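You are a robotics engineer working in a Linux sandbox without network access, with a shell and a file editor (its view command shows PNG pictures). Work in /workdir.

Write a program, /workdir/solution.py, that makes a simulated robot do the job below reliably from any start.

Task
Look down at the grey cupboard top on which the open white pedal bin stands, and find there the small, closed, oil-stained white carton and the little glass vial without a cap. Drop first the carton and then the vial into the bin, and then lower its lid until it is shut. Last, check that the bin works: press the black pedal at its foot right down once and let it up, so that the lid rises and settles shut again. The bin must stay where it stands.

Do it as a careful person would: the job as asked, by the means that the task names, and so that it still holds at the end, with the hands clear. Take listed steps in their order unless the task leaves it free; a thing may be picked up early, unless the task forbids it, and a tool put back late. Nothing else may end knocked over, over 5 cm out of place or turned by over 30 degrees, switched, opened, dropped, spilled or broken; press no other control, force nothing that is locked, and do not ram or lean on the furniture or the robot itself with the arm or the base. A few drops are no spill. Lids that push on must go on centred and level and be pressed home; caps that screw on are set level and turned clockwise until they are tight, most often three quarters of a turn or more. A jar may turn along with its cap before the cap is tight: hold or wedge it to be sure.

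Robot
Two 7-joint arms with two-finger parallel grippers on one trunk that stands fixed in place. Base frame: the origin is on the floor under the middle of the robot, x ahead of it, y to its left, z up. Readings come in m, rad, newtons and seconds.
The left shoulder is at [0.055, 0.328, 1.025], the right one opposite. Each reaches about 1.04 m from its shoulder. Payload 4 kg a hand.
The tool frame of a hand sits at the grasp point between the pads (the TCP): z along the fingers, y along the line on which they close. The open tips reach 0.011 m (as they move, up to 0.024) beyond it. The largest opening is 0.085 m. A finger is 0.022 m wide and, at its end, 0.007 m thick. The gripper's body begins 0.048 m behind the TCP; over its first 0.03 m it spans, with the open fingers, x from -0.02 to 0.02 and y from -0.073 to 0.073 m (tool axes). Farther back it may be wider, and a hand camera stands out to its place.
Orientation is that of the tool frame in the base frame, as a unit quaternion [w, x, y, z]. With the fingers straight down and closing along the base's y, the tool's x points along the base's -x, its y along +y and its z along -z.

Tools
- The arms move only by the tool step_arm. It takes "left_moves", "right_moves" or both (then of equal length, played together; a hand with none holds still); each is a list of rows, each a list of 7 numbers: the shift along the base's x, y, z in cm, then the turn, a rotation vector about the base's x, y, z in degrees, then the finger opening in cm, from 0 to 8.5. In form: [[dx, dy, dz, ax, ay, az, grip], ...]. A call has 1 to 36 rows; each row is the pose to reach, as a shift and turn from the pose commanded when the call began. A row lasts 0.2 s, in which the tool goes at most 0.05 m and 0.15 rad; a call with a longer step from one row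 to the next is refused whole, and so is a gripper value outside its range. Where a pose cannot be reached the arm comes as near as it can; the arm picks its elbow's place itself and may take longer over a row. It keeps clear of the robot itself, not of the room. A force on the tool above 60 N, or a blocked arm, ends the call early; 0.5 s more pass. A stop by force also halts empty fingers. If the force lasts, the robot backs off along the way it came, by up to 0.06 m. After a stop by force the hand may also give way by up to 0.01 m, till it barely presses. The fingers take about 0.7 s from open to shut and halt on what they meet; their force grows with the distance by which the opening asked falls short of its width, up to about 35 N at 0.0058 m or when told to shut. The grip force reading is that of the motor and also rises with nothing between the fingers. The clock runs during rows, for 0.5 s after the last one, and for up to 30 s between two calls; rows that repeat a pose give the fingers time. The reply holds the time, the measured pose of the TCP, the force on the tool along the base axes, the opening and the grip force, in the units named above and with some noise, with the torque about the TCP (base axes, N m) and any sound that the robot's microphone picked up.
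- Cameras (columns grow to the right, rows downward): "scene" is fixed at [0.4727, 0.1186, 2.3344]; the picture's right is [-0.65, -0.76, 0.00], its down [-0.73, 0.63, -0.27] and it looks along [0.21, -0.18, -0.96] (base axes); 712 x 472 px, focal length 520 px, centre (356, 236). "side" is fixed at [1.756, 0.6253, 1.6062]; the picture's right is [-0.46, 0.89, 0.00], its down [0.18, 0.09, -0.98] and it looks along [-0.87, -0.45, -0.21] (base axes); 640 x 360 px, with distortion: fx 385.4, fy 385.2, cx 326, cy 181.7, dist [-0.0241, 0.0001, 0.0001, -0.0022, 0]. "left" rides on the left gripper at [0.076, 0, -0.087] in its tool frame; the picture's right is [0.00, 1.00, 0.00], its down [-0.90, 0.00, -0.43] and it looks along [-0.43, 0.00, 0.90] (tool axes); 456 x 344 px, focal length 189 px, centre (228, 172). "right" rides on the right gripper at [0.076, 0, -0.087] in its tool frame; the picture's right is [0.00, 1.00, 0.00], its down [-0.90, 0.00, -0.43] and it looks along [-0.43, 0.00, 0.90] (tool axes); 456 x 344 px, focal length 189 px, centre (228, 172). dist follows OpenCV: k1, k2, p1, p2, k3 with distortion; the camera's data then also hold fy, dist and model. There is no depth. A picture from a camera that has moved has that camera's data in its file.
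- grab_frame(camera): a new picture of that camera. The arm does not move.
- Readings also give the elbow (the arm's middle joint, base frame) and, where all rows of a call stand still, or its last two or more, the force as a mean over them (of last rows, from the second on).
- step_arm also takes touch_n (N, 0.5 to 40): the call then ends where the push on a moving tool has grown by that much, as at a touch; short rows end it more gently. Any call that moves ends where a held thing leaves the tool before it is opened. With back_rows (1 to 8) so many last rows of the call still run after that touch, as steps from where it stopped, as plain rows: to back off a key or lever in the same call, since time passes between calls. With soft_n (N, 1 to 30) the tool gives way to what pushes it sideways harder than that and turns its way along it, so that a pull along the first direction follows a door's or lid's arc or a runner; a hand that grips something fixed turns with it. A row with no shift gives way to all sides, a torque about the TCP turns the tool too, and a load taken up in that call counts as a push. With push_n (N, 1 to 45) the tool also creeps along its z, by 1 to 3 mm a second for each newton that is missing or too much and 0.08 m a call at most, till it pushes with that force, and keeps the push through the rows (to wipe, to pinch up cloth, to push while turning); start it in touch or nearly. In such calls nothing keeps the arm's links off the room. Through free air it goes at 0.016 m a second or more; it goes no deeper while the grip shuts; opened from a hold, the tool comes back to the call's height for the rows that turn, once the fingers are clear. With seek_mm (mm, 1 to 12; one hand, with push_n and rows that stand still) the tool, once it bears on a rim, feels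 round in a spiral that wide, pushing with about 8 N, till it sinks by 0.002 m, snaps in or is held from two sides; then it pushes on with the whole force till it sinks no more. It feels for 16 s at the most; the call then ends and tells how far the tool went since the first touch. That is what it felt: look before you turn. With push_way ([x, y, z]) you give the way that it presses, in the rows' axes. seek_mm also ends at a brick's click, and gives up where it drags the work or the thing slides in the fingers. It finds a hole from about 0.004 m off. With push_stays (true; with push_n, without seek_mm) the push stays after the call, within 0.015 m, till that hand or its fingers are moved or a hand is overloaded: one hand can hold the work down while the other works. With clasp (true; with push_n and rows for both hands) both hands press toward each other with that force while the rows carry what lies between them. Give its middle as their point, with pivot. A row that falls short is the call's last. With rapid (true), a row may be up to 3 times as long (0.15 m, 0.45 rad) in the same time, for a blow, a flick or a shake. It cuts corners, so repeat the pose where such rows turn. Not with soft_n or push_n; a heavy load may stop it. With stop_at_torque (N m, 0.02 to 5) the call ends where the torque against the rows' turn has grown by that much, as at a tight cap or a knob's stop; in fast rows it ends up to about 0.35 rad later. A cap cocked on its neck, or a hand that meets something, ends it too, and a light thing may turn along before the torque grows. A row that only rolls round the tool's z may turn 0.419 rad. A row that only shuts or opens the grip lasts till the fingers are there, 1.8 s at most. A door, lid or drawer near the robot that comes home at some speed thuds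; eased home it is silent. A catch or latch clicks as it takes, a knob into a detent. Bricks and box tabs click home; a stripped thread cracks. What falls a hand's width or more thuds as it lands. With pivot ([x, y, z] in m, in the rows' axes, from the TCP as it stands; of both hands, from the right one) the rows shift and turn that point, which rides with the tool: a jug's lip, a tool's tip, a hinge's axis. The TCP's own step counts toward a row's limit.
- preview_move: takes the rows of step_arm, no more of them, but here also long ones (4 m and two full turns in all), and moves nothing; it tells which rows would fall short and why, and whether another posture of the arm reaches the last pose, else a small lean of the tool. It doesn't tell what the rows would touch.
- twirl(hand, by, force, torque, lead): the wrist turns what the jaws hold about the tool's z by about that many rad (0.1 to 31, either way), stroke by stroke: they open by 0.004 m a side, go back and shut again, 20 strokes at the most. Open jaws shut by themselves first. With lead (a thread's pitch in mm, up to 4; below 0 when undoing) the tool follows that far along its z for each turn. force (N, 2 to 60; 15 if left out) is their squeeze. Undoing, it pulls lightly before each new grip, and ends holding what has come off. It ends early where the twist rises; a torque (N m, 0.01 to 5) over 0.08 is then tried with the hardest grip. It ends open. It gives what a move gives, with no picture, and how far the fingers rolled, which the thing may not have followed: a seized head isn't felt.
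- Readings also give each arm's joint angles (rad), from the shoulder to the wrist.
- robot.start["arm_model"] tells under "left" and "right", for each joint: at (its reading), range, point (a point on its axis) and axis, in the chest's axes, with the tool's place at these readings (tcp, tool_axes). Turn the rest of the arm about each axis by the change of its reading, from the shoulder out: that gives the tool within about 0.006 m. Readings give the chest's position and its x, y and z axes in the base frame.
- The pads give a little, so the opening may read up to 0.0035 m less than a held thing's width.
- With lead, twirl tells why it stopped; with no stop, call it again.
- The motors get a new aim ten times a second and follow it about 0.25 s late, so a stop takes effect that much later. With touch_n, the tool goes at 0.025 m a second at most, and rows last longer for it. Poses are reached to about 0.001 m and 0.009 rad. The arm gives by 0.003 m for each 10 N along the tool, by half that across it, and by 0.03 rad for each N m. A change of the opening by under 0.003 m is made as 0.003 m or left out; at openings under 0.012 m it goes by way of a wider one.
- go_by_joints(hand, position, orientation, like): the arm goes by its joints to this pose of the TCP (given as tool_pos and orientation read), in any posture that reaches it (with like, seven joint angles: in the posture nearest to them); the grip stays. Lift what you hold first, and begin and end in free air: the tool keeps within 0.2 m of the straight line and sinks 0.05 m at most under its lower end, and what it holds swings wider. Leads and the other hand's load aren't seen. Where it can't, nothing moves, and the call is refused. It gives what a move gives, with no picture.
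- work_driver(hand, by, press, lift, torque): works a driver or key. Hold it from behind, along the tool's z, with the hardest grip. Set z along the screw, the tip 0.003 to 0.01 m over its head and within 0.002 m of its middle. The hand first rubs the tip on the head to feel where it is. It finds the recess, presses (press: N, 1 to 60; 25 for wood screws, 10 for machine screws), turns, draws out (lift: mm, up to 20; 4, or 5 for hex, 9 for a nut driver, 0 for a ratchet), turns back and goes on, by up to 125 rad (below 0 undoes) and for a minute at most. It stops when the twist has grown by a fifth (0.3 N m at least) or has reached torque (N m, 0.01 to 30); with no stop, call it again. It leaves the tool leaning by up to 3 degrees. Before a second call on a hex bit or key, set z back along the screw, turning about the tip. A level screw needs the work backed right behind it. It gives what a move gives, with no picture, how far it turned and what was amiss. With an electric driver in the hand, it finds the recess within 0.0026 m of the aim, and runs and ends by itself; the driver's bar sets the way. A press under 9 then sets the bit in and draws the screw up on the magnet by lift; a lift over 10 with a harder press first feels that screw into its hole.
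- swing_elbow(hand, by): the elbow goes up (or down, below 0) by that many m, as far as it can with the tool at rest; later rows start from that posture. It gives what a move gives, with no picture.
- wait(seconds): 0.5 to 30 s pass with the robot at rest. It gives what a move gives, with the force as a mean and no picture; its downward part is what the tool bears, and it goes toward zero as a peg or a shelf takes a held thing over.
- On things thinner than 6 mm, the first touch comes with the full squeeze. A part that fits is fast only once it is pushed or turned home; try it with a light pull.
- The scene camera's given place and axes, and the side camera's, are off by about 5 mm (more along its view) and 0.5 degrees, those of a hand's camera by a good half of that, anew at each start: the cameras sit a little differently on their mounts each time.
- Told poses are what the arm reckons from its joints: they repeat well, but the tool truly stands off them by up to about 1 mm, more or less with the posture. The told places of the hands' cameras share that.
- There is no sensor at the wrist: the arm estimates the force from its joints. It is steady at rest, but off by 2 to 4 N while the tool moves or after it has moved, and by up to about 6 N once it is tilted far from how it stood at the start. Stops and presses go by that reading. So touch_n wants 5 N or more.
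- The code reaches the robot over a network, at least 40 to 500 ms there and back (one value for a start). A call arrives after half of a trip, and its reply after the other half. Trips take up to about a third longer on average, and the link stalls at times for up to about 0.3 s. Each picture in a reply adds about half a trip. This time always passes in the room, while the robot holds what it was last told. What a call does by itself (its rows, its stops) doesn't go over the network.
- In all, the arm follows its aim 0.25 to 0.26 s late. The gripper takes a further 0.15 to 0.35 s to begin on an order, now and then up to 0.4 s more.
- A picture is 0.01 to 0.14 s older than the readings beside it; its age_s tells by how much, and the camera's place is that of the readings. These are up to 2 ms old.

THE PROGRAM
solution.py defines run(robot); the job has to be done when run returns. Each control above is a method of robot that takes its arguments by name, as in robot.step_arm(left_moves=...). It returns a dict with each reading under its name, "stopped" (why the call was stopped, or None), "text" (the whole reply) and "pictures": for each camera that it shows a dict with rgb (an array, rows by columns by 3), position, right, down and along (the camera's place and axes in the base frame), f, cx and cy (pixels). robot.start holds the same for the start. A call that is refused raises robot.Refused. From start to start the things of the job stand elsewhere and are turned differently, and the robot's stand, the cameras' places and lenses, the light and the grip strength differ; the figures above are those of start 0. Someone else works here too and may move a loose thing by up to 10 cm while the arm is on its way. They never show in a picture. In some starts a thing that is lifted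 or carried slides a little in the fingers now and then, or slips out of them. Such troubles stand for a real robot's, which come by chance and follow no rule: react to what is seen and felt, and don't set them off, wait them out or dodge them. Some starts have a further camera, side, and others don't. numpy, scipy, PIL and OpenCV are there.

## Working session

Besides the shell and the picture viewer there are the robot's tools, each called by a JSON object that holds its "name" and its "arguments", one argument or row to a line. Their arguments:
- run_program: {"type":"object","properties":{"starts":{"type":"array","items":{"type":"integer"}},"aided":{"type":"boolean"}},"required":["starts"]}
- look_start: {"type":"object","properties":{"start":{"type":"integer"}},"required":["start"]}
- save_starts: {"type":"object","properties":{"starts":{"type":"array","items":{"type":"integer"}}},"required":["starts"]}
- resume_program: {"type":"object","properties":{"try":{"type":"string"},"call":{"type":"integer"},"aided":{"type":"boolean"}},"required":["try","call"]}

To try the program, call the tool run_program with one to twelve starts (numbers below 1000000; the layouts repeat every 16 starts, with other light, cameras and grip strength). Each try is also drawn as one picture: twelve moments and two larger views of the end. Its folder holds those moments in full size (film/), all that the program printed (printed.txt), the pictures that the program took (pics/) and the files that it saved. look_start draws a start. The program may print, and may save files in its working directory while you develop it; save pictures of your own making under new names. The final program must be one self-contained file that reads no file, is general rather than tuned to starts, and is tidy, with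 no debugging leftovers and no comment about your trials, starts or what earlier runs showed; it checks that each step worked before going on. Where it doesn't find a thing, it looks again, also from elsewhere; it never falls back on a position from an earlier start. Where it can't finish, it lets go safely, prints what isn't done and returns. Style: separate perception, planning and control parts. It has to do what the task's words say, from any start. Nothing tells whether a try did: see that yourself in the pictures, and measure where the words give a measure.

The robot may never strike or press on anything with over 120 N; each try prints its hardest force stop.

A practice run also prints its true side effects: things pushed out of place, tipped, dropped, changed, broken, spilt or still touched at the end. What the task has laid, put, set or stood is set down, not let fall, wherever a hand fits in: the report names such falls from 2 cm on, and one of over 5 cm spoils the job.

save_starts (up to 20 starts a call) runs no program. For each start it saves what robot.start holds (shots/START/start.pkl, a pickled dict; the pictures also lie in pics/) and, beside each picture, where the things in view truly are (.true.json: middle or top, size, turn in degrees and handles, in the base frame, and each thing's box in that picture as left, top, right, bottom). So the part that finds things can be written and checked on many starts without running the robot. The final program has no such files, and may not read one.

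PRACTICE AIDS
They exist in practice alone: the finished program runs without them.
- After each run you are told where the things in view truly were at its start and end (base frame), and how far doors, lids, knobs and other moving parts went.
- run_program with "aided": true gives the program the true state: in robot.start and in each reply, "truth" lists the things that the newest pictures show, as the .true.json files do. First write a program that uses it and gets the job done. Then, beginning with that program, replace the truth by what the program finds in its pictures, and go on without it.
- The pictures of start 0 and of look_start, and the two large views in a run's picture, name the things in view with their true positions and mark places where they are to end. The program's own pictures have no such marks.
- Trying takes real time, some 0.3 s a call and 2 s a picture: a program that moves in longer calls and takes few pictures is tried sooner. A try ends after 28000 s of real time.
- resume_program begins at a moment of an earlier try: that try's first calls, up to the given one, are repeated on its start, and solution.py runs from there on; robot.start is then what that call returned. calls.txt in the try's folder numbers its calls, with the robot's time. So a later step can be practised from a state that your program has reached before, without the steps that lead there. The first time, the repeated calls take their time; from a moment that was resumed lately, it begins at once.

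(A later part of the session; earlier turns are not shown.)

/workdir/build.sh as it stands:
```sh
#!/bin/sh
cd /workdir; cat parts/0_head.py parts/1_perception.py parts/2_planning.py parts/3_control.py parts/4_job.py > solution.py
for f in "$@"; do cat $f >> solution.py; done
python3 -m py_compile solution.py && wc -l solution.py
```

```bash
cd /workdir && cat parts/3_control.py parts/4_job.py; cat tail.py drop.py rp.py t11.py
```

```text
# ---------------------------------------------------------------- control

REFUSED = "the call was refused"
STILL = np.zeros(3), np.zeros(3)
GENTLE_GRIP, HOLDING = 3.0, 1.0     # grip forces in N; the carton is crushed by the full one


class Body:
    """The robot's arms, cameras and microphone. Its moves return why they were stopped, or None."""

    def __init__(self, robot):
        self.robot, self.state = robot, robot.start
        chest = np.array(robot.start["chest position"])
        self.arms = {hand: Arm(robot.start["arm_model"][hand], chest) for hand in HANDS}
        self.openings = dict.fromkeys(HANDS, FULL_OPENING)
        self.fixed_cameras = [name for name in ("scene", "side") if name in robot.start["pictures"]]
        self.camera_offsets = {name: np.zeros(3) for name in (*HANDS, *self.fixed_cameras)}
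        self.thuds = 0

    def call(self, control, **arguments):
        try:
            self.state = control(**arguments)
        except self.robot.Refused:
            return REFUSED
        self.thuds += "thud" in str(self.state.get("heard"))
        return self.state["stopped"]

    def pose(self, hand):
        w, x, y, z = self.state[f"{hand}_orientation"]
        return np.array(self.state[f"{hand}_tool_pos"]), Rotation.from_quat([x, y, z, w]).as_matrix()

    def posture(self, hand):
        return np.array(self.state[f"{hand}_joint angles"])

    def force(self, hand):
        return np.array(self.state[f"{hand}_contact_force"])

    def grips(self, hand, force=HOLDING):
        return self.state[f"{hand}_width"] > 0.008 and self.state[f"{hand}_grasp_force"] > force

    def balls(self, hand):
        centres, radii = self.arms[hand].balls(self.posture(hand)[None], self.openings[hand])
        return centres[0], radii

    def view(self, camera):
        """A new picture. The offset of a hand's camera is kept in the tool frame, that of a fixed one in the base's."""
        picture = self.robot.grab_frame(camera=camera)["pictures"][camera]
        offset = self.camera_offsets[camera]
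        return make_view(picture, [self.balls(hand) for hand in HANDS if hand != camera], camera in HANDS,
                         self.pose(camera)[1] @ offset if camera in HANDS else offset)

    def fixed_views(self):
        return [self.view(camera) for camera in self.fixed_cameras]

    def wait(self, seconds):
        self.call(self.robot.wait, seconds=seconds)

    def play(self, hand, rows, **options):
        """Send rows of (shift, turn)."""
        moves = [[*map(float, 100 * shift), *map(float, turn / DEG), float(100 * self.openings[hand])]
                 for shift, turn in rows]
        return self.call(self.robot.step_arm, **{f"{hand}_moves": moves}, **options)

    def move(self, hand, poses, pace=0.03, **options):
        """Pass through poses in straight legs, pace metres a row."""
        path = [self.pose(hand)]
        for position, orientation in poses:
            at, rot = path[-1]
            turn = turn_between(rot, orientation)
            steps = int(1 + max(np.linalg.norm(position - at), 0.28 * np.linalg.norm(turn)) / pace)
            path += [(at + share * (position - at), turned(share * turn) @ rot)
                     for share in np.arange(1, steps + 1) / steps]
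        path = path[1:] + path[-1:]
        while path:
            at, rot = self.pose(hand)
            rows = [(p - at, turn_between(rot, r)) for p, r in path[:36]]
            too_far = [i for i, (_, turn) in enumerate(rows) if np.linalg.norm(turn) > 150 * DEG]
            count = min(too_far, default=len(rows))
            stopped = self.play(hand, rows[:count], **options)
            if stopped:
                return stopped
            if np.linalg.norm(self.pose(hand)[0] - path[count - 1][0]) > 0.012:
                return "the arm fell short"
            path = path[count:]
        return None

    def lift(self, hand, height, pace, **options):
        """Go straight up (or down) from the commanded pose, which a pressing tool stands short of."""
        heights = np.linspace(0, height, int(np.ceil(abs(height) / pace)) + 1)[1:]
        return self.play(hand, [(z * UP, np.zeros(3)) for z in heights], **options)

    def travel(self, hand, route, goal):
        """Go by the joints through the postures of a route, to end at the goal pose."""
        positions, orientations = self.arms[hand].forward(np.array(route))[:2]
        poses = list(zip(positions, orientations))[:-1] + [goal]
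        for posture, (position, orientation) in zip(route, poses):
            x, y, z, w = Rotation.from_matrix(orientation).as_quat().tolist()
            stopped = self.call(self.robot.go_by_joints, hand=hand, position=position.tolist(),
                                orientation=[w, x, y, z], like=posture.tolist())
            if stopped:
                return stopped
        return None

    def set_fingers(self, hand, opening):
        if opening != self.openings[hand]:
            self.openings[hand] = opening
            self.play(hand, [STILL] * 3)

    def squeeze(self, hand, thing):
        """Shut on the vial, or close step by step on the carton until it is just held; tell whether it is."""
        openings = [0.0] if thing.name == "vial" else CARTON_SIZE[1] + 0.003 * np.arange(4, -5, -1)
        for opening in openings:
            if opening < self.openings[hand] and not self.grips(hand, GENTLE_GRIP):
                self.set_fingers(hand, opening)
        return self.grips(hand)

    def press_pedal(self, hand):
        """Push down from just over the pedal until it is felt to bottom; return the depth ordered, and if it did."""
        height, unloaded, depth = self.pose(hand)[0][2], self.force(hand)[2], 0.0
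        for step in (PEDAL_GAP + PEDAL_TRAVEL, *[0.004] * 6):
            stopped = self.lift(hand, -step, 0.003, touch_n=30)
            reached = height - self.pose(hand)[0][2]
            depth = reached if stopped else depth + step
            if stopped or self.force(hand)[2] - unloaded > 17:
                return depth, abs(reached - PEDAL_GAP - PEDAL_TRAVEL) < 0.008
        return depth, False

    def release_pedal(self, hand, depth):
        """Let the pedal up, slowest where the lid comes home."""
        for until, pace in ((0.026, 0.002), (0.019, 0.0005), (0.0105, 0.00025), (0.0, 0.002)):
            if depth > until:
                self.lift(hand, depth - until, pace)
                depth = until


# ---------------------------------------------------------------- the job

LIKELY, SURE, STILL_THERE = 0.4, 0.5, 0.15      # scores of a thing: worth a look, found, found where expected


def times_among(thing, others):
    return sum(np.linalg.norm(thing.foot - other.foot) < 0.015 for other in others)


class Job:
    def __init__(self, robot):
        self.body = Body(robot)
        self.rng = np.random.default_rng(0)
        self.bin = self.top = None
        self.overviews = []
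        self.parked = {}        # the balls of each arm in its parking place
        self.at_work = None     # the hand that is away from there

    # ------------------------------------------------------------ getting about

    def room(self, hand, **changes):
        other = HANDS[1 - HANDS.index(hand)]
        return Room(self.bin, self.top, self.parked.get(other) or self.body.balls(other), **changes)

    def options(self, hand, plans, rooms):
        return feasible(self.body.arms[hand], hand, self.body.posture(hand), plans, rooms)

    def begin(self, plans):
        """Bring an open hand to the first pose of the best plan that it can get to; return that plan, or None."""
        for plan in sorted(plans, key=lambda plan: plan.cost)[:12]:
            hand = plan.hand
            if self.at_work not in (None, hand):
                self.park(self.at_work)
            route = joint_route(self.body.arms[hand], self.room(hand), self.body.posture(hand), plan.first, self.rng)
            if route is None:
                continue
            self.at_work = hand
            stopped = self.body.travel(hand, route, plan.poses[0])
            if not stopped:
                self.body.set_fingers(hand, FULL_OPENING)
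                return plan
            if stopped != REFUSED:
                raise Trouble(f"the {hand} arm was stopped on its way ({stopped})")
        return None

    def begin_work(self, what, make_plans):
        """Begin the best plan of either hand, for the bin where it is then seen to stand."""
        for _ in range(3):
            for clutter_height in CLUTTER_HEIGHTS:
                plan = self.begin([plan for hand in HANDS
                                   for plan in make_plans(hand, self.room(hand, clutter_height=clutter_height))])
                if plan:
                    break
            else:
                raise Trouble(f"there is no free way to the {what}")
            if not has_moved(self.body.fixed_views(), self.bin):
                return plan
            self.survey()
        raise Trouble("the bin does not stay in place")

    def park(self, hand):
        if not self.begin(self.options(hand, park_plans(self.body.arms[hand]), [self.room(hand)])):
            raise Trouble(f"there is no free way back for the {hand} arm")
        self.parked[hand], self.at_work = self.body.balls(hand), None

    def clear_hands(self):
        if self.at_work:
            self.park(self.at_work)

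    def look(self, target, distances, slants, hands=HANDS):
        """A hand camera's view of a point, from one of the distances and slants (degrees), or None."""
        plan = self.begin([plan for hand in hands for plan in self.options(
            hand, look_plans(self.body.arms[hand], self.bin, target, distances, np.array(slants) * DEG),
            [self.room(hand)])])
        return plan and self.body.view(plan.hand)

    # ------------------------------------------------------------ the bin and the cupboard top

    def survey(self):
        """Find the bin, measure it from near, set the cameras right and map the top."""
        body, lid = self.body, self.bin.lid if self.bin else LID_OPEN
        self.bin = find_bin([body.view(hand) for hand in HANDS] + body.fixed_views(), lid)
        self.clear_hands()
        for hand in HANDS:
            if hand not in self.parked:
                self.park(hand)
        for slants in ((50, 60), (40, 30), (25, 60)):
            self.overviews = self.views_round_bin("left", 1, slants) + self.views_round_bin("right", -1, slants)
            self.clear_hands()
            fixed = body.fixed_views()
            if self.overviews:
                self.bin, score = fit_bin(self.overviews, self.bin, 0.001)
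                if score > 0.27:
                    break
            self.bin = find_bin(self.overviews + fixed, lid)
        else:
            raise Trouble("the bin was not found")
        offsets = [fixed_camera_offset(view, self.bin) for view in fixed]
        for camera, offset in zip(body.fixed_cameras, offsets):
            body.camera_offsets[camera] += offset
        self.top = TopMap(self.bin, [fixed[0].shifted(offsets[0])] + self.overviews)

    def views_round_bin(self, hand, side, slants):
        """Views of the bin and of the top on one side of it, by which the hand's camera is also set right."""
        body, foot = self.body, self.bin.foot
        sights = [(body.view(hand), body.pose(hand))]
        for aim in ((foot + 0.19 * UP, (0.46, 0.5, 0.42), slants),
                    (foot + 0.28 * level(azimuth_of(foot) + side * np.pi / 2), (0.5, 0.56), (20, 30, 40))):
            view = self.look(*aim, [hand])
            if view:
                sights.append((view, body.pose(hand)))
        offset = hand_camera_offset(sights)
        body.camera_offsets[hand] += offset
        return [view.shifted(rot @ offset) for view, (_, rot) in sights[1:]]

    def shows_in_bin(self, name):
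        view = self.look(self.bin.foot + 0.03 * UP, (0.5, 0.55), (5, 12, 20))
        return bool(view) and lies_in_bin(view, self.bin, name)

    def measure_lid(self):
        """Take over the lid's angle from the fixed cameras, or else from a hand's."""
        angle = lid_angle(self.body.fixed_views(), self.bin)
        if angle is None:
            view = self.look(self.bin.mouth, (0.45, 0.5), (45, 35))
            angle = view and lid_angle([view], self.bin)
        if angle is None:
            raise Trouble("the lid cannot be seen")
        self.bin = replace(self.bin, lid=angle)

    # ------------------------------------------------------------ the carton and the vial

    def dispose(self, name):
        """Drop a thing into the bin, taking it up anew where it is moved, missed or lost."""
        thing, fell_at_bin, misses = None, False, []
        for _ in range(9):
            thing = self.locate(name, thing, [missed for missed in misses if times_among(missed, misses) > 2])
            if thing is None:
                if fell_at_bin or self.shows_in_bin(name):
                    return
                raise Trouble(f"the {name} was not found")
            plan = self.begin_work(name, lambda hand, room: self.pick_plans(hand, room, thing))
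            grip = self.pick_up(plan, thing, trusted=times_among(thing, misses) > 0)
            if grip is None:
                misses.append(thing)
                continue
            thuds = self.body.thuds
            released, fell_at_bin = self.carry(plan, thing, grip)
            if fell_at_bin and (self.shows_in_bin(name) or released and self.body.thuds > thuds):
                return
        raise Trouble(f"the {name} could not be brought into the bin")

    def locate(self, name, last, phantoms):
        """The thing as a hand's camera shows it from near, or None: likely places first, then the whole top."""
        views = [self.body.view("scene")] + ([] if last else self.overviews)
        likely = [entry for view in views for entry in find_things(name, self.top, self.top.read(view), LIKELY)]
        first = ([last] if last else []) + [thing for thing, _ in sorted(likely, key=lambda entry: -entry[1])[:4]]
        for slants, sure in (((15, 30, 45), SURE), ((35, 45, 20), LIKELY)):
            spots, visited = [thing.foot for thing in first] + self.top.spots(), []
            while spots and len(visited) < 20:
                spot = spots.pop(0)
                if any(np.linalg.norm(spot - other) < 0.05 for other in visited):
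                    continue
                visited.append(spot)
                view = self.look(spot + 0.02 * UP, (0.28, 0.35, 0.45), slants)
                reading = view and self.top.read(view)
                found = find_things(name, self.top, reading, LIKELY) if view else []
                found = [entry for entry in found if not times_among(entry[0], phantoms)]
                if found and found[0][1] >= sure and np.linalg.norm(found[0][0].foot - spot) < 0.08:
                    self.top.renew(reading, found[0][0])
                    return found[0][0]
                spots = [thing.foot for thing, _ in found[:2]] + spots
        return None

    def pick_plans(self, hand, room, thing):
        arm, narrow = self.body.arms[hand], replace(room, opening=grip_opening(thing))
        rooms, plans = [room] + [replace(narrow, touches=("top",))] * 2, []
        for cramped in (False, True):
            grips = self.options(hand, grip_plans(arm, self.bin, thing, cramped), rooms)
            plans += with_carry(arm, narrow, thing, grips[:40])
            if any(plan.cost < 4 for plan in plans):
                break
        return plans

    def pick_up(self, plan, thing, trusted):
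        """Close in on the thing, keeping it in view, and grip it; return the pose of the grip, or None.

        A thing is trusted where it has been found twice in the same place: it need not be made out again.
        """
        body, hand = self.body, plan.hand
        hover, _, grip = plan.poses[:3]
        for distance in (HOVER, NEAR):
            if distance < HOVER and body.move(hand, [backed_off(grip, distance)]):
                break
            found = find_things(thing.name, self.top, self.top.read(body.view(hand)), STILL_THERE)
            seen = [other for other, _ in found if np.linalg.norm(other.foot - thing.foot) < 0.12]
            if seen and stands_as(thing, seen[0]):
                grip = following(plan.poses[2], thing, seen[0])
            elif not trusted:
                break
        else:
            body.set_fingers(hand, grip_opening(thing))
            body.move(hand, [backed_off(grip, NEAR - 0.015), grip], touch_n=10)
            if np.linalg.norm(body.pose(hand)[0] - grip[0]) < 0.006 and body.squeeze(hand, thing):
                return grip
            body.set_fingers(hand, grip_opening(thing))
        body.move(hand, [hover])
        return None

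    def carry(self, plan, thing, grip):
        """Take the gripped thing into the bin's mouth and let go.

        Tell whether it was held all the way, and whether it left the hand over the bin.
        """
        body, hand = self.body, plan.hand
        way = plan.poses[3:]
        for leg, pose in enumerate(way):
            stopped = body.move(hand, [pose])
            held = body.grips(hand) if stopped else body.squeeze(hand, thing)
            if stopped or not held:
                break
        off_centre = np.linalg.norm((body.pose(hand)[0] - self.bin.mouth)[:2])
        if held and off_centre > 0.04:
            body.move(hand, way[:leg][::-1] + [raised(grip, 0.03)])
            body.move(hand, [grip], touch_n=8)
            body.set_fingers(hand, grip_opening(thing))
            body.move(hand, plan.poses[:1])
            return False, False
        body.set_fingers(hand, grip_opening(thing))
        body.move(hand, [way[min(leg, 2)]])
        body.wait(1 if held else 4)
        return held, off_centre < BIN_RADIUS + 0.02

    # ------------------------------------------------------------ the lid and the pedal

    def shut_lid(self):
        body = self.body
        for _ in range(3):
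            plan = self.begin_work("lid", lambda hand, room: self.options(hand, lid_plans(self.bin), lid_rooms(room)))
            body.set_fingers(plan.hand, FORK_OPENING)
            for legs, pace in FORK_PACES:
                if body.move(plan.hand, plan.poses[legs], pace):
                    body.move(plan.hand, [backed_off(body.pose(plan.hand), 0.09)])
                    break
            self.bin = replace(self.bin, lid=lid_angle(body.fixed_views(), self.bin) or 0.0)
            self.clear_hands()
            self.measure_lid()
            if self.bin.lid == 0:
                return
        raise Trouble("the lid stays open")

    def try_pedal(self):
        """Press the pedal once; a second time only where the first missed it and the lid did not stir."""
        body = self.body
        for _ in range(2):
            plan = self.begin_work("pedal", lambda hand, room: self.options(hand, pedal_plans(self.bin), pedal_rooms(room)))
            hand, (away, over) = plan.hand, plan.poses[:2]
            body.set_fingers(hand, 0.0)
            bottomed, lid = False, 0.0
            if not body.move(hand, [over], touch_n=12):
                depth, bottomed = body.press_pedal(hand)
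                lid = lid_angle(body.fixed_views(), self.bin)
                body.release_pedal(hand, depth)
            body.move(hand, [away])
            self.clear_hands()
            if bottomed or lid != 0:
                break
            self.survey()
        if not bottomed:
            raise Trouble("the pedal was not felt to go right down")
        if lid == 0:
            raise Trouble("the lid did not rise")
        self.measure_lid()
        if self.bin.lid != 0:
            self.shut_lid()
            raise Trouble("the lid did not settle shut by itself")


def run(robot):
    job = Job(robot)
    steps = {"find the bin": job.survey,
             "drop the carton into it": lambda: job.dispose("carton"),
             "drop the vial into it": lambda: job.dispose("vial"),
             "lower its lid": job.shut_lid,
             "check its pedal": job.try_pedal,
             "clear the hands": job.clear_hands}
    try:
        for name, step in list(steps.items()):
            step()
            del steps[name]
        print("The job is done.")
    except Trouble as trouble:
        print(f"Stopped, as {trouble}. Not done: {', '.join(steps)}.")
        with suppress(Trouble):
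            job.clear_hands()


# ---- DEV
import pickle,time
np.set_printoptions(precision=3,suppress=True,linewidth=200)
class Spy:
    def __init__(s,r): s.r=r; s.start=r.start; s.Refused=r.Refused; s.log=[]
    def __getattr__(s,n):
        def f(**k):
            try: x=getattr(s.r,n)(**k)
            except s.Refused as e: print('  refused',n,str(e)[:80]); s.log.append((n,k,None)); raise
            s.log.append((n,k,x))
            if n!='grab_frame' and (x.get('stopped') or x.get('heard')): print('[%d%s %s]'%(len(s.log),' '+x['stopped'][11:60] if x.get('stopped') else '',x.get('heard') or ''),end=' ')
            return x
        return f
def _t(x): return None if x is None else '%.3f %.3f %.0f%s'%(*x.foot[:2],x.yaw/DEG,'' if x.size in (CARTON_SIZE,VIAL_SIZE) else ' ALT')
_find=find_things; SC=[]
def find_things(name,top,reading,least):
    r=_find(name,top,reading,0.1); SC.append('/'.join('%.2f'%s for _,s in r[:3]) or '-'); return [e for e in r if e[1]>=least]
def _wrap(cls,n,f):
    o=getattr(cls,n)
    def g(s,*a,**k):
        r=o(s,*a,**k); f(s,r,*a); return r
    setattr(cls,n,g)
def _sc():
    r=' '.join(SC); SC.clear(); return r
_n=lambda s:'#%d'%len(s.body.robot.log)
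def _p(*a): print(*a,end='; ')
def _last():
    r=SC[-1] if SC else ''; n=len(SC); SC.clear(); return '%s(%d)'%(r.split('/')[0],n)
_wrap(Job,'survey',lambda s,r:_p('bin %.3f %.3f %.3f %.1f'%(*s.bin.foot,s.bin.heading/DEG)))
_wrap(Job,'locate',lambda s,r,n,*l:_p(_n(s),n,_t(r),_last()))
_wrap(Job,'begin_work',lambda s,r,w,m:_p(_n(s),w[0],r.hand[0],'%.1f'%r.cost))
_wrap(Job,'pick_up',lambda s,r,p,t:_p('grip' if r else 'NOGRIP',' '.join(x.split('/')[0] for x in SC),SC.clear() or '','%.1fN'%s.body.state[p.hand+'_grasp_force']))
_wrap(Job,'carry',lambda s,r,*a:r[0] or _p('LOST',bool(r[1])))
_wrap(Job,'shows_in_bin',lambda s,r,n:r or _p('unseen'))
def _slim(x): return x and dict(x,pictures={c:{k:v for k,v in p.items() if k!='rgb'} for c,p in (x.get('pictures') or {}).items()})
_run=run
def run(robot):
    spy=Spy(robot)
    try: _run(spy)
    finally:
        if type(robot).__name__!='Replay': pickle.dump((_slim(robot.start),[(n,k,_slim(x)) for n,k,x in spy.log]),open('log.pkl','wb'))
DROP=['carton','vial']; STOP_AFTER='vial'
_carry=Job.carry
def _drop(s,plan,thing,grip):
    if thing.name not in DROP: return _carry(s,plan,thing,grip)
    DROP.remove(thing.name); b=s.body; h=plan.hand
    share=np.random.default_rng(int(thing.foot[1]*1e6)%1000).uniform(0,1.25); _p('DROP %.2f'%share)
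    a=raised(grip,LIFT); e=plan.poses[-3]
    if share<0: b.move(h,[raised(grip,LIFT*(1+2*share))])
    elif share>1: b.move(h,[a,e,(e[0]+(share-1)*2*(plan.poses[-2][0]-e[0]),e[1])])
    else: b.move(h,[a,(a[0]+share*(e[0]-a[0]),turned(share*turn_between(a[1],e[1]))@a[1])])
    b.set_fingers(h,grip_opening(thing)); b.move(h,[a if share<0 else e]); b.wait(4)
    t=[x for x in b.robot.grab_frame(camera='scene').get('truth',[]) if x['name'].endswith(thing.name) and 'green' not in x['name']]; _p([(x['centre'],x['yaw'],x.get('tilt')) for x in t][:1])
    return False,False
Job.carry=_drop
_disp=Job.dispose
def _d(s,name):
    if name=='carton' and 'carton' not in DROP: return
    try: _disp(s,name)
    except Trouble as e: _p('TROUBLE',e)
    if name==STOP_AFTER: s.shut_lid=s.try_pedal=None; raise SystemError
Job.dispose=_d
_r2=run
def run(robot):
    try: _r2(robot)
    except SystemError: pass
"""replay a run offline with the current parts; collects (call index, camera, view, truth) and the job"""
import sys,io,contextlib,pickle
from replay import *
from logs import tile,label
for f in ('0_head','1_perception','2_planning','3_control','4_job'): exec(compile(open(f'parts/{f}.py').read(),f,'exec'))
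np.set_printoptions(precision=3,suppress=True,linewidth=200)
def rgb(v): return np.clip(np.exp(v.colour)-25,0,255).astype(np.uint8)
def views_of(run):
    """all views after the survey, made with the survey's calibration"""
    R=Replay(run); job=Job(R)
    import os
    c=f'runs/{run}/cache.pkl'
    if os.path.exists(c): job.bin,job.body.camera_offsets,n=pickle.load(open(c,'rb'))
    else:
        job.survey(); n=R.i; pickle.dump((job.bin,job.body.camera_offsets,n),open(c,'wb'))
    b=job.body; b.state=R.start; out=[]; T={t['name']:t for t in R.start.get('truth',[])}
    aided=bool(T)
    if not aided:
        from tr import truth
        T=truth(int(run.split('start')[1])%16)
    for i,(m,k,x) in enumerate(R.calls):
        if x is None: continue
        if not aided and m=='step_arm':
            g=(k.get('left_moves') or k.get('right_moves'))[0][6]
            if g<4.0: T={a:b for a,b in T.items() if a!=('oil-stained carton' if g>0 else 'capless vial')}
        now={t['name']:t for t in x.get('truth',[])}; T={**T,**now}
        if m=='grab_frame':
            R.i=i; out.append((i+1,k['camera'],b.view(k['camera']),T,now))
        else: b.state=x
    sv=[o for o in out if o[0]<=n]
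    hands=[o[2] for o in sv[4 if len(b.fixed_cameras)==2 else 3:] if o[1] in HANDS]
    top=TopMap(job.bin,[[o[2] for o in sv if o[1]=='scene'][-1]]+hands[1:3]+hands[4:6])
    return job.bin,top,[o for o in out if o[0]>n],sv
def crop(v,p,half=0.05,size=150):
    u=v.project(p); r=half/v.pixel_size(p); s=size/(2*r)
    return cv2.warpAffine(rgb(v),np.array([[s,0,size/2-s*u[0]],[0,s,size/2-s*u[1]]]),(size,size),flags=cv2.INTER_CUBIC)
exec(open('rp.py').read())
import glob,os
from collections import defaultdict
name=sys.argv[1]; key={'vial':'capless vial','carton':'oil-stained carton'}[name]
S=defaultdict(list); FP=[]
def do(tag,top,B,v,t,hand):
    p=np.array(t['centre']); ly=t.get('tilt',0)>45
    if np.linalg.norm((p-B.foot)[:2])<0.12 or p[2]>0.93 or p[2]<0.8: p=p*0-1
    rd=top.read(v); F=find_things(name,top,rd,0.0); d=np.linalg.norm(p-v.eye)
    kind='scene' if not hand else 'far' if d>0.4 else 'near'
    f=[(g,s) for g,s in F if np.linalg.norm((g.foot-p)[:2])<0.03]
    if top.at(rd.seen,v.along_sight(p,0.86)) and p[0]>0:
        e=np.linalg.norm((f[0][0].foot-p)[:2])*1000 if f else 0
        S[kind+'LU'[not ly]].append(('%d'%(f[0][1]*100)+('!' if name=='vial' and (f[0][0].size==VIAL_SIZE)==ly else '')+('/%d'%e if e>5 and hand else '') if f else '-')+('(%s)'%tag if kind=='near' and (not f or f[0][1]<0.45) else ''))
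    for g,s in F:
        if np.linalg.norm((g.foot-p)[:2])>0.03+(0.04 if name=='carton' else 0) and s>0.38: FP.append((s,np.linalg.norm(g.foot-v.eye),tag,label(crop(v,g.middle,0.07 if name=='vial' else 0.12),'%s %d%s'%(tag,s*100,'LU'[g.size in (VIAL_SIZE,UPENDED_CARTON_SIZE)]))))
for r in sorted(sum([glob.glob('runs/'+a) for a in sys.argv[2:]],[])):
    r=r[5:]; B,top,V,sv=views_of(r)
    for i,c,v,T,now in sv[-8:]+V:
        if c!='side' and key in T and (c!='scene' or i==sv[-1][0] or i==sv[-2][0]): do('%s#%d'%(r[9:],i),top,B,v,T[key],c in HANDS)
for k in sorted(S): print(k,' '.join(S[k]))
FP.sort(key=lambda x:-x[0]); print('FP near',[int(x[0]*100) for x in FP if x[1]<0.42][:20],'far',[int(x[0]*100) for x in FP if x[1]>=0.42][:20])
if FP: tile([x[3] for x in ([x for x in FP if x[1]<0.42][:12]+[x for x in FP if x[1]>=0.42][:12])],12,'v/a.png',150,150)
```

```bash
cd /workdir && ./build.sh && cp solution.py sol_clean_v1.py && tail -5 solution.py
```

```text
1477 solution.py
        print("The job is done.")
    except Trouble as trouble:
        print(f"Stopped, as {trouble}. Not done: {', '.join(steps)}.")
        with suppress(Trouble):
            job.clear_hands()
```

{"name": "run_program", "arguments": {
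  "starts": [64,65,66,67,68,69,70,71,72,73,74,75]
}}

```text
start 64: the program ran to its end; ended at 299 s after 117 calls; force stops 0; side effects: none; picture: runs/017_start64/film.png
truly, at the start (base frame, m): oil-stained carton middle [0.62, 0.297, 0.88], turned 140.0 degrees; bin top [0.692, -0.02, 0.884], turned -135.0 degrees; capless vial middle [0.65, -0.382, 0.877], turned 141.0 degrees; pedal bin lid middle [0.797, -0.125, 1.334], turned to 94.0 degrees (shut 0.0, open 94.0); pedal middle [0.586, 0.086, 0.899], turned to -0.0 degrees (shut 0.0, open 6.0); carton lid middle [0.62, 0.297, 0.902], turned to -0.0 degrees (shut 0.0, open 165.0)
truly, at the end (base frame, m): oil-stained carton middle [0.736, -0.041, 0.904], turned 62.0 degrees; bin top [0.692, -0.02, 0.884], turned -135.0 degrees; pedal bin lid middle [0.692, -0.019, 1.223], turned to -0.0 degrees (shut 0.0, open 94.0); pedal middle [0.586, 0.086, 0.899], turned to -0.0 degrees (shut 0.0, open 6.0)
truly, parts that move: pedal bin lid turns from 0 (shut) to 94 (open) degrees: 94 at the start, -0 to 94 on the way, -0 at the end; pedal turns from 0 (shut) to 6 (open) degrees: -0 at the start, -0 to 6.5 on the way, -0 at the end; carton lid turns from 0 (shut) to 165 (open) degrees: -0 at the start, -0 to -0 on the way, -0 at the end; sample box lid turns from 0 (shut) to 115 (open) degrees: -0 at the start, -0 to -0 on the way, -0 at the end
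The job is done.

start 65: the program ran to its end; ended at 287 s after 123 calls; force stops 0; side effects: none; picture: runs/017_start65/film.png
truly, at the start (base frame, m): oil-stained carton middle [0.606, -0.112, 0.88], turned 74.0 degrees; capless vial middle [0.619, -0.713, 0.877], turned -113.0 degrees; pedal bin lid middle [0.785, -0.465, 1.334], turned to 94.0 degrees (shut 0.0, open 94.0); pedal middle [0.574, -0.254, 0.899], turned to -0.0 degrees (shut 0.0, open 6.0); pedal bin middle [0.68, -0.36, 1.032], turned -135.0 degrees; carton lid middle [0.606, -0.112, 0.902], turned to -0.0 degrees (shut 0.0, open 165.0)
truly, at the end (base frame, m): oil-stained carton middle [0.734, -0.359, 0.904], turned 88.0 degrees; pedal bin lid middle [0.679, -0.359, 1.223], turned to -0.0 degrees (shut 0.0, open 94.0); pedal middle [0.574, -0.254, 0.899], turned to -0.0 degrees (shut 0.0, open 6.0)
truly, parts that move: pedal bin lid turns from 0 (shut) to 94 (open) degrees: 94 at the start, -0 to 94 on the way, -0 at the end; pedal turns from 0 (shut) to 6 (open) degrees: -0 at the start, -0 to 6.5 on the way, -0 at the end; carton lid turns from 0 (shut) to 165 (open) degrees: -0 at the start, -0 to -0 on the way, -0 at the end; sample box lid turns from 0 (shut) to 115 (open) degrees: -0 at the start, -0 to -0 on the way, -0 at the end
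The job is done.

start 66: the program ran to its end; ended at 301 s after 120 calls; force stops 0; side effects: none; picture: runs/017_start66/film.png
truly, at the start (base frame, m): oil-stained carton middle [0.585, 0.474, 0.88], turned 59.0 degrees; bin top [0.635, 0.08, 0.884], turned -135.0 degrees; capless vial middle [0.595, -0.211, 0.877], turned -83.0 degrees; pedal bin lid middle [0.74, -0.025, 1.334], turned to 94.0 degrees (shut 0.0, open 94.0); pedal middle [0.529, 0.186, 0.899], turned to -0.0 degrees (shut 0.0, open 6.0); carton lid middle [0.585, 0.474, 0.902], turned to -0.0 degrees (shut 0.0, open 165.0); pedal bin middle [0.635, 0.08, 1.032], turned -135.0 degrees
truly, at the end (base frame, m): bin top [0.635, 0.08, 0.884], turned -135.0 degrees; capless vial middle [0.639, 0.084, 0.944], turned -55.0 degrees; pedal bin lid middle [0.634, 0.081, 1.223], turned to -0.0 degrees (shut 0.0, open 94.0); pedal middle [0.529, 0.186, 0.899], turned to -0.0 degrees (shut 0.0, open 6.0); spray bottle trigger middle [0.52, -0.828, 1.045], turned to -0.0 degrees (shut 0.0, open 20.0)
truly, parts that move: pedal bin lid turns from 0 (shut) to 94 (open) degrees: 94 at the start, -0 to 94 on the way, -0 at the end; pedal turns from 0 (shut) to 6 (open) degrees: -0 at the start, -0 to 6.5 on the way, -0 at the end; carton lid turns from 0 (shut) to 165 (open) degrees: -0 at the start, -0 to -0 on the way, -0 at the end; spray bottle trigger turns from 0 (shut) to 20 (open) degrees: -0 at the start, -0 to -0 on the way, -0 at the end; front dust flap turns from 0 (shut) to 150 (open) degrees: -0 at the start, -0 to -0 on the way, -0 at the end; sample box lid turns from 0 (shut) to 115 (open) degrees: -0 at the start, -0 to -0 on the way, -0 at the end
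The job is done.

start 67: the program ran to its end; ended at 298 s after 121 calls; force stops 0; side effects: none; picture: runs/017_start67/film.png
truly, at the start (base frame, m): oil-stained carton middle [0.609, 0.379, 0.88], turned 143.0 degrees; bin top [0.68, -0.076, 0.884], turned -135.0 degrees; capless vial middle [0.664, -0.311, 0.877], turned -65.0 degrees; pedal bin lid middle [0.785, -0.181, 1.334], turned to 94.0 degrees (shut 0.0, open 94.0); pedal middle [0.574, 0.03, 0.899], turned to -0.0 degrees (shut 0.0, open 6.0); carton lid middle [0.609, 0.379, 0.902], turned to -0.0 degrees (shut 0.0, open 165.0); pedal bin middle [0.68, -0.076, 1.032], turned -135.0 degrees
truly, at the end (base frame, m): oil-stained carton middle [0.725, -0.102, 0.904], turned 57.0 degrees; bin top [0.68, -0.076, 0.884], turned -135.0 degrees; pedal bin lid middle [0.679, -0.075, 1.223], turned to -0.0 degrees (shut 0.0, open 94.0); pedal middle [0.574, 0.03, 0.899], turned to -0.0 degrees (shut 0.0, open 6.0)
truly, parts that move: pedal bin lid turns from 0 (shut) to 94 (open) degrees: 94 at the start, -0 to 94 on the way, -0 at the end; pedal turns from 0 (shut) to 6 (open) degrees: -0 at the start, -0 to 6.5 on the way, -0 at the end; carton lid turns from 0 (shut) to 165 (open) degrees: -0 at the start, -0 to -0 on the way, -0 at the end; sample box lid turns from 0 (shut) to 115 (open) degrees: -0 at the start, -0 to -0 on the way, -0 at the end
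The job is done.

start 68: the program ran to its end; ended at 279 s after 122 calls; force stops 0; side effects: none; picture: runs/017_start68/film.png
truly, at the start (base frame, m): oil-stained carton middle [0.626, 0.443, 0.88], turned 84.0 degrees; bin top [0.68, -0.014, 0.884], turned -135.0 degrees; capless vial middle [0.643, -0.25, 0.877], turned 169.0 degrees; pedal bin lid middle [0.785, -0.119, 1.334], turned to 94.0 degrees (shut 0.0, open 94.0); pedal middle [0.574, 0.092, 0.899], turned to -0.0 degrees (shut 0.0, open 6.0); carton lid middle [0.626, 0.443, 0.902], turned to -0.0 degrees (shut 0.0, open 165.0)
truly, at the end (base frame, m): oil-stained carton middle [0.728, -0.04, 0.904], turned 61.0 degrees; bin top [0.68, -0.014, 0.884], turned -135.0 degrees; capless vial middle [0.63, -0.02, 0.891], turned 124.0 degrees; pedal bin lid middle [0.679, -0.013, 1.223], turned to -0.0 degrees (shut 0.0, open 94.0); pedal middle [0.574, 0.092, 0.899], turned to -0.0 degrees (shut 0.0, open 6.0); spray bottle trigger middle [0.42, -0.828, 1.045], turned to -0.0 degrees (shut 0.0, open 20.0)
truly, parts that move: pedal bin lid turns from 0 (shut) to 94 (open) degrees: 94 at the start, -0 to 94 on the way, -0 at the end; pedal turns from 0 (shut) to 6 (open) degrees: -0 at the start, -0 to 6.5 on the way, -0 at the end; carton lid turns from 0 (shut) to 165 (open) degrees: -0 at the start, -0 to -0 on the way, -0 at the end; spray bottle trigger turns from 0 (shut) to 20 (open) degrees: -0 at the start, -0 to -0 on the way, -0 at the end; sample box lid turns from 0 (shut) to 115 (open) degrees: -0 at the start, -0 to -0 on the way, -0 at the end
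The job is done.

start 69: the program ran to its end; ended at 304 s after 139 calls; force stops 0; side effects: none; picture: runs/017_start69/film.png
truly, at the start (base frame, m): oil-stained carton middle [0.557, 0.076, 0.88], turned 53.0 degrees; capless vial middle [0.636, -0.513, 0.877], turned -129.0 degrees; pedal bin lid middle [0.812, -0.253, 1.334], turned to 94.0 degrees (shut 0.0, open 94.0); pedal middle [0.52, -0.191, 0.899], turned to -0.0 degrees (shut 0.0, open 6.0); pedal bin middle [0.667, -0.222, 1.032], turned -102.0 degrees; carton lid middle [0.557, 0.076, 0.902], turned to -0.0 degrees (shut 0.0, open 165.0)
truly, at the end (base frame, m): oil-stained carton middle [0.691, -0.237, 0.904], turned 112.0 degrees; pedal bin lid middle [0.666, -0.222, 1.223], turned to -0.0 degrees (shut 0.0, open 94.0); pedal middle [0.52, -0.191, 0.899], turned to -0.0 degrees (shut 0.0, open 6.0)
truly, parts that move: pedal bin lid turns from 0 (shut) to 94 (open) degrees: 94 at the start, -0 to 94 on the way, -0 at the end; pedal turns from 0 (shut) to 6 (open) degrees: -0 at the start, -0 to 6.5 on the way, -0 at the end; carton lid turns from 0 (shut) to 165 (open) degrees: -0 at the start, -0 to -0 on the way, -0 at the end; sample box lid turns from 0 (shut) to 115 (open) degrees: -0 at the start, -0 to -0 on the way, -0 at the end
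The job is done.

start 70: the program ran to its end; ended at 479 s after 188 calls; force stops 0; side effects: none; picture: runs/017_start70/film.png
truly, at the start (base frame, m): oil-stained carton middle [0.615, 0.203, 0.88], turned -148.0 degrees; capless vial middle [0.595, -0.368, 0.877], turned 170.0 degrees; pedal bin lid middle [0.785, -0.201, 1.334], turned to 94.0 degrees (shut 0.0, open 94.0); pedal middle [0.574, 0.01, 0.899], turned to -0.0 degrees (shut 0.0, open 6.0); carton lid middle [0.615, 0.203, 0.902], turned to -0.0 degrees (shut 0.0, open 165.0); pedal bin middle [0.68, -0.096, 1.032], turned -135.0 degrees
truly, at the end (base frame, m): capless vial middle [0.767, -0.104, 0.891], turned -164.0 degrees; pedal bin lid middle [0.679, -0.095, 1.223], turned to -0.0 degrees (shut 0.0, open 94.0); pedal middle [0.574, 0.01, 0.899], turned to -0.0 degrees (shut 0.0, open 6.0); spray bottle trigger middle [0.42, -0.878, 1.045], turned to -0.0 degrees (shut 0.0, open 20.0)
truly, parts that move: pedal bin lid turns from 0 (shut) to 94 (open) degrees: 94 at the start, -0 to 94 on the way, -0 at the end; pedal turns from 0 (shut) to 6 (open) degrees: -0 at the start, -0 to 6.5 on the way, -0 at the end; carton lid turns from 0 (shut) to 165 (open) degrees: -0 at the start, -0 to 0.7 on the way, 0.7 at the end; spray bottle trigger turns from 0 (shut) to 20 (open) degrees: -0 at the start, -0 to -0 on the way, -0 at the end; rear dust flap turns from 0 (shut) to 150 (open) degrees: -0 at the start, -0 to -0 on the way, 0 at the end; sample box lid turns from 0 (shut) to 115 (open) degrees: -0 at the start, -0 to -0 on the way, -0 at the end
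The job is done.

start 71: the program ran to its end; ended at 443 s after 186 calls; force stops 0; side effects: none; picture: runs/017_start71/film.png
truly, at the start (base frame, m): oil-stained carton middle [0.628, 0.34, 0.88], turned -120.0 degrees; bin top [0.654, 0.08, 0.884], turned -135.0 degrees; capless vial middle [0.636, -0.135, 0.877], turned 71.0 degrees; pedal bin lid middle [0.759, -0.025, 1.334], turned to 94.0 degrees (shut 0.0, open 94.0); pedal middle [0.548, 0.186, 0.899], turned to -0.0 degrees (shut 0.0, open 6.0); carton lid middle [0.628, 0.34, 0.902], turned to -0.0 degrees (shut 0.0, open 165.0); pedal bin middle [0.654, 0.08, 1.032], turned -135.0 degrees
truly, at the end (base frame, m): oil-stained carton middle [0.644, 0.241, 0.882], turned 110.0 degrees; bin top [0.654, 0.08, 0.884], turned -135.0 degrees; capless vial middle [0.636, -0.135, 0.877], turned 71.0 degrees; pedal bin lid middle [0.759, -0.025, 1.334], turned to 94.0 degrees (shut 0.0, open 94.0); pedal middle [0.548, 0.186, 0.899], turned to -0.0 degrees (shut 0.0, open 6.0); spray bottle trigger middle [0.52, -0.828, 1.045], turned to -0.0 degrees (shut 0.0, open 20.0)
truly, parts that move: pedal bin lid turns from 0 (shut) to 94 (open) degrees: 94 at the start, 94 to 94 on the way, 94 at the end; pedal turns from 0 (shut) to 6 (open) degrees: -0 at the start, -0 to -0 on the way, -0 at the end; carton lid turns from 0 (shut) to 165 (open) degrees: -0 at the start, -0 to 1 on the way, -0 at the end; spray bottle trigger turns from 0 (shut) to 20 (open) degrees: -0 at the start, -0 to -0 on the way, -0 at the end; sample box lid turns from 0 (shut) to 115 (open) degrees: -0 at the start, -0 to -0 on the way, -0 at the end
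Stopped, as the carton was not found. Not done: drop the carton into it, drop the vial into it, lower its lid, check its pedal, clear the hands.

start 72: the program ran to its end; ended at 320 s after 132 calls; force stops 0; side effects: none; picture: runs/017_start72/film.png
truly, at the start (base frame, m): oil-stained carton middle [0.613, 0.313, 0.88], turned 113.0 degrees; bin top [0.679, -0.07, 0.884], turned -135.0 degrees; capless vial middle [0.632, -0.391, 0.877], turned -175.0 degrees; pedal bin lid middle [0.784, -0.175, 1.334], turned to 94.0 degrees (shut 0.0, open 94.0); pedal middle [0.573, 0.036, 0.899], turned to -0.0 degrees (shut 0.0, open 6.0); carton lid middle [0.613, 0.313, 0.902], turned to -0.0 degrees (shut 0.0, open 165.0); pedal bin middle [0.679, -0.07, 1.032], turned -135.0 degrees
truly, at the end (base frame, m): oil-stained carton middle [0.722, -0.095, 0.904], turned 59.0 degrees; bin top [0.679, -0.07, 0.884], turned -135.0 degrees; pedal bin lid middle [0.678, -0.069, 1.223], turned to -0.0 degrees (shut 0.0, open 94.0); pedal middle [0.573, 0.036, 0.899], turned to -0.0 degrees (shut 0.0, open 6.0)
truly, parts that move: pedal bin lid turns from 0 (shut) to 94 (open) degrees: 94 at the start, -0 to 94 on the way, -0 at the end; pedal turns from 0 (shut) to 6 (open) degrees: -0 at the start, -0 to 6.5 on the way, -0 at the end; carton lid turns from 0 (shut) to 165 (open) degrees: -0 at the start, -0 to -0 on the way, -0 at the end; sample box lid turns from 0 (shut) to 115 (open) degrees: -0 at the start, -0 to -0 on the way, -0 at the end
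The job is done.

start 73: the program ran to its end; ended at 275 s after 115 calls; force stops 0; side effects: none; picture: runs/017_start73/film.png
truly, at the start (base frame, m): oil-stained carton middle [0.579, 0.329, 0.88], turned -20.0 degrees; capless vial middle [0.62, -0.394, 0.877], turned 41.0 degrees; pedal bin lid middle [0.768, -0.125, 1.334], turned to 94.0 degrees (shut 0.0, open 94.0); pedal middle [0.557, 0.086, 0.899], turned to -0.0 degrees (shut 0.0, open 6.0); carton lid middle [0.579, 0.329, 0.902], turned to -0.0 degrees (shut 0.0, open 165.0)
truly, at the end (base frame, m): oil-stained carton middle [0.683, -0.066, 0.904], turned -154.0 degrees; bin top [0.663, -0.02, 0.884], turned -135.0 degrees; pedal bin lid middle [0.662, -0.019, 1.223], turned to -0.0 degrees (shut 0.0, open 94.0); pedal middle [0.557, 0.086, 0.899], turned to -0.0 degrees (shut 0.0, open 6.0)
truly, parts that move: pedal bin lid turns from 0 (shut) to 94 (open) degrees: 94 at the start, -0 to 94 on the way, -0 at the end; pedal turns from 0 (shut) to 6 (open) degrees: -0 at the start, -0 to 6.5 on the way, -0 at the end; carton lid turns from 0 (shut) to 165 (open) degrees: -0 at the start, -0 to -0 on the way, -0 at the end; sample box lid turns from 0 (shut) to 115 (open) degrees: -0 at the start, -0 to -0 on the way, -0 at the end
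The job is done.

start 74: the program ran to its end; ended at 324 s after 119 calls; force stops 0; side effects: none; picture: runs/017_start74/film.png
truly, at the start (base frame, m): oil-stained carton middle [0.656, 0.25, 0.88], turned -153.0 degrees; bin top [0.68, -0.012, 0.884], turned -135.0 degrees; capless vial middle [0.601, -0.289, 0.877], turned -92.0 degrees; pedal bin lid middle [0.785, -0.117, 1.334], turned to 94.0 degrees (shut 0.0, open 94.0); pedal middle [0.574, 0.094, 0.899], turned to -0.0 degrees (shut 0.0, open 6.0); carton lid middle [0.656, 0.25, 0.902], turned to -0.0 degrees (shut 0.0, open 165.0)
truly, at the end (base frame, m): capless vial middle [0.638, 0.076, 0.891], turned -36.0 degrees; pedal bin lid middle [0.679, -0.011, 1.223], turned to -0.0 degrees (shut 0.0, open 94.0); pedal middle [0.574, 0.094, 0.899], turned to -0.0 degrees (shut 0.0, open 6.0); spray bottle trigger middle [0.42, -0.828, 1.045], turned to -0.0 degrees (shut 0.0, open 20.0)
truly, parts that move: pedal bin lid turns from 0 (shut) to 94 (open) degrees: 94 at the start, -0 to 94 on the way, -0 at the end; pedal turns from 0 (shut) to 6 (open) degrees: -0 at the start, -0 to 6.5 on the way, -0 at the end; carton lid turns from 0 (shut) to 165 (open) degrees: -0 at the start, -0 to -0 on the way, -0 at the end; spray bottle trigger turns from 0 (shut) to 20 (open) degrees: -0 at the start, -0 to -0 on the way, -0 at the end; sample box lid turns from 0 (shut) to 115 (open) degrees: -0 at the start, -0 to -0 on the way, -0 at the end
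The job is done.

start 75: the program ran to its end; ended at 318 s after 137 calls; force stops 0; side effects: none; picture: runs/017_start75/film.png
truly, at the start (base frame, m): oil-stained carton middle [0.877, -0.13, 0.88], turned 27.0 degrees; capless vial middle [0.506, -0.472, 0.877], turned 175.0 degrees; pedal bin lid middle [0.703, -0.526, 1.334], turned to 94.0 degrees (shut 0.0, open 94.0); pedal middle [0.703, -0.228, 0.899], turned to -0.0 degrees (shut 0.0, open 6.0); pedal bin middle [0.703, -0.378, 1.032], turned 180.0 degrees
truly, at the end (base frame, m): oil-stained carton middle [0.674, -0.418, 0.906], turned -16.0 degrees; capless vial middle [0.75, -0.376, 0.891], turned -106.0 degrees; pedal bin lid middle [0.703, -0.377, 1.223], turned to -0.0 degrees (shut 0.0, open 94.0); pedal middle [0.703, -0.228, 0.899], turned to -0.0 degrees (shut 0.0, open 6.0)
truly, parts that move: pedal bin lid turns from 0 (shut) to 94 (open) degrees: 94 at the start, -0 to 94 on the way, -0 at the end; pedal turns from 0 (shut) to 6 (open) degrees: -0 at the start, -0 to 6.5 on the way, -0 at the end; carton lid turns from 0 (shut) to 165 (open) degrees: -0 at the start, -0 to -0 on the way, -0 at the end; rear dust flap turns from 0 (shut) to 150 (open) degrees: -0 at the start, -0 to 0.2 on the way, 0.2 at the end
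The job is done.
```

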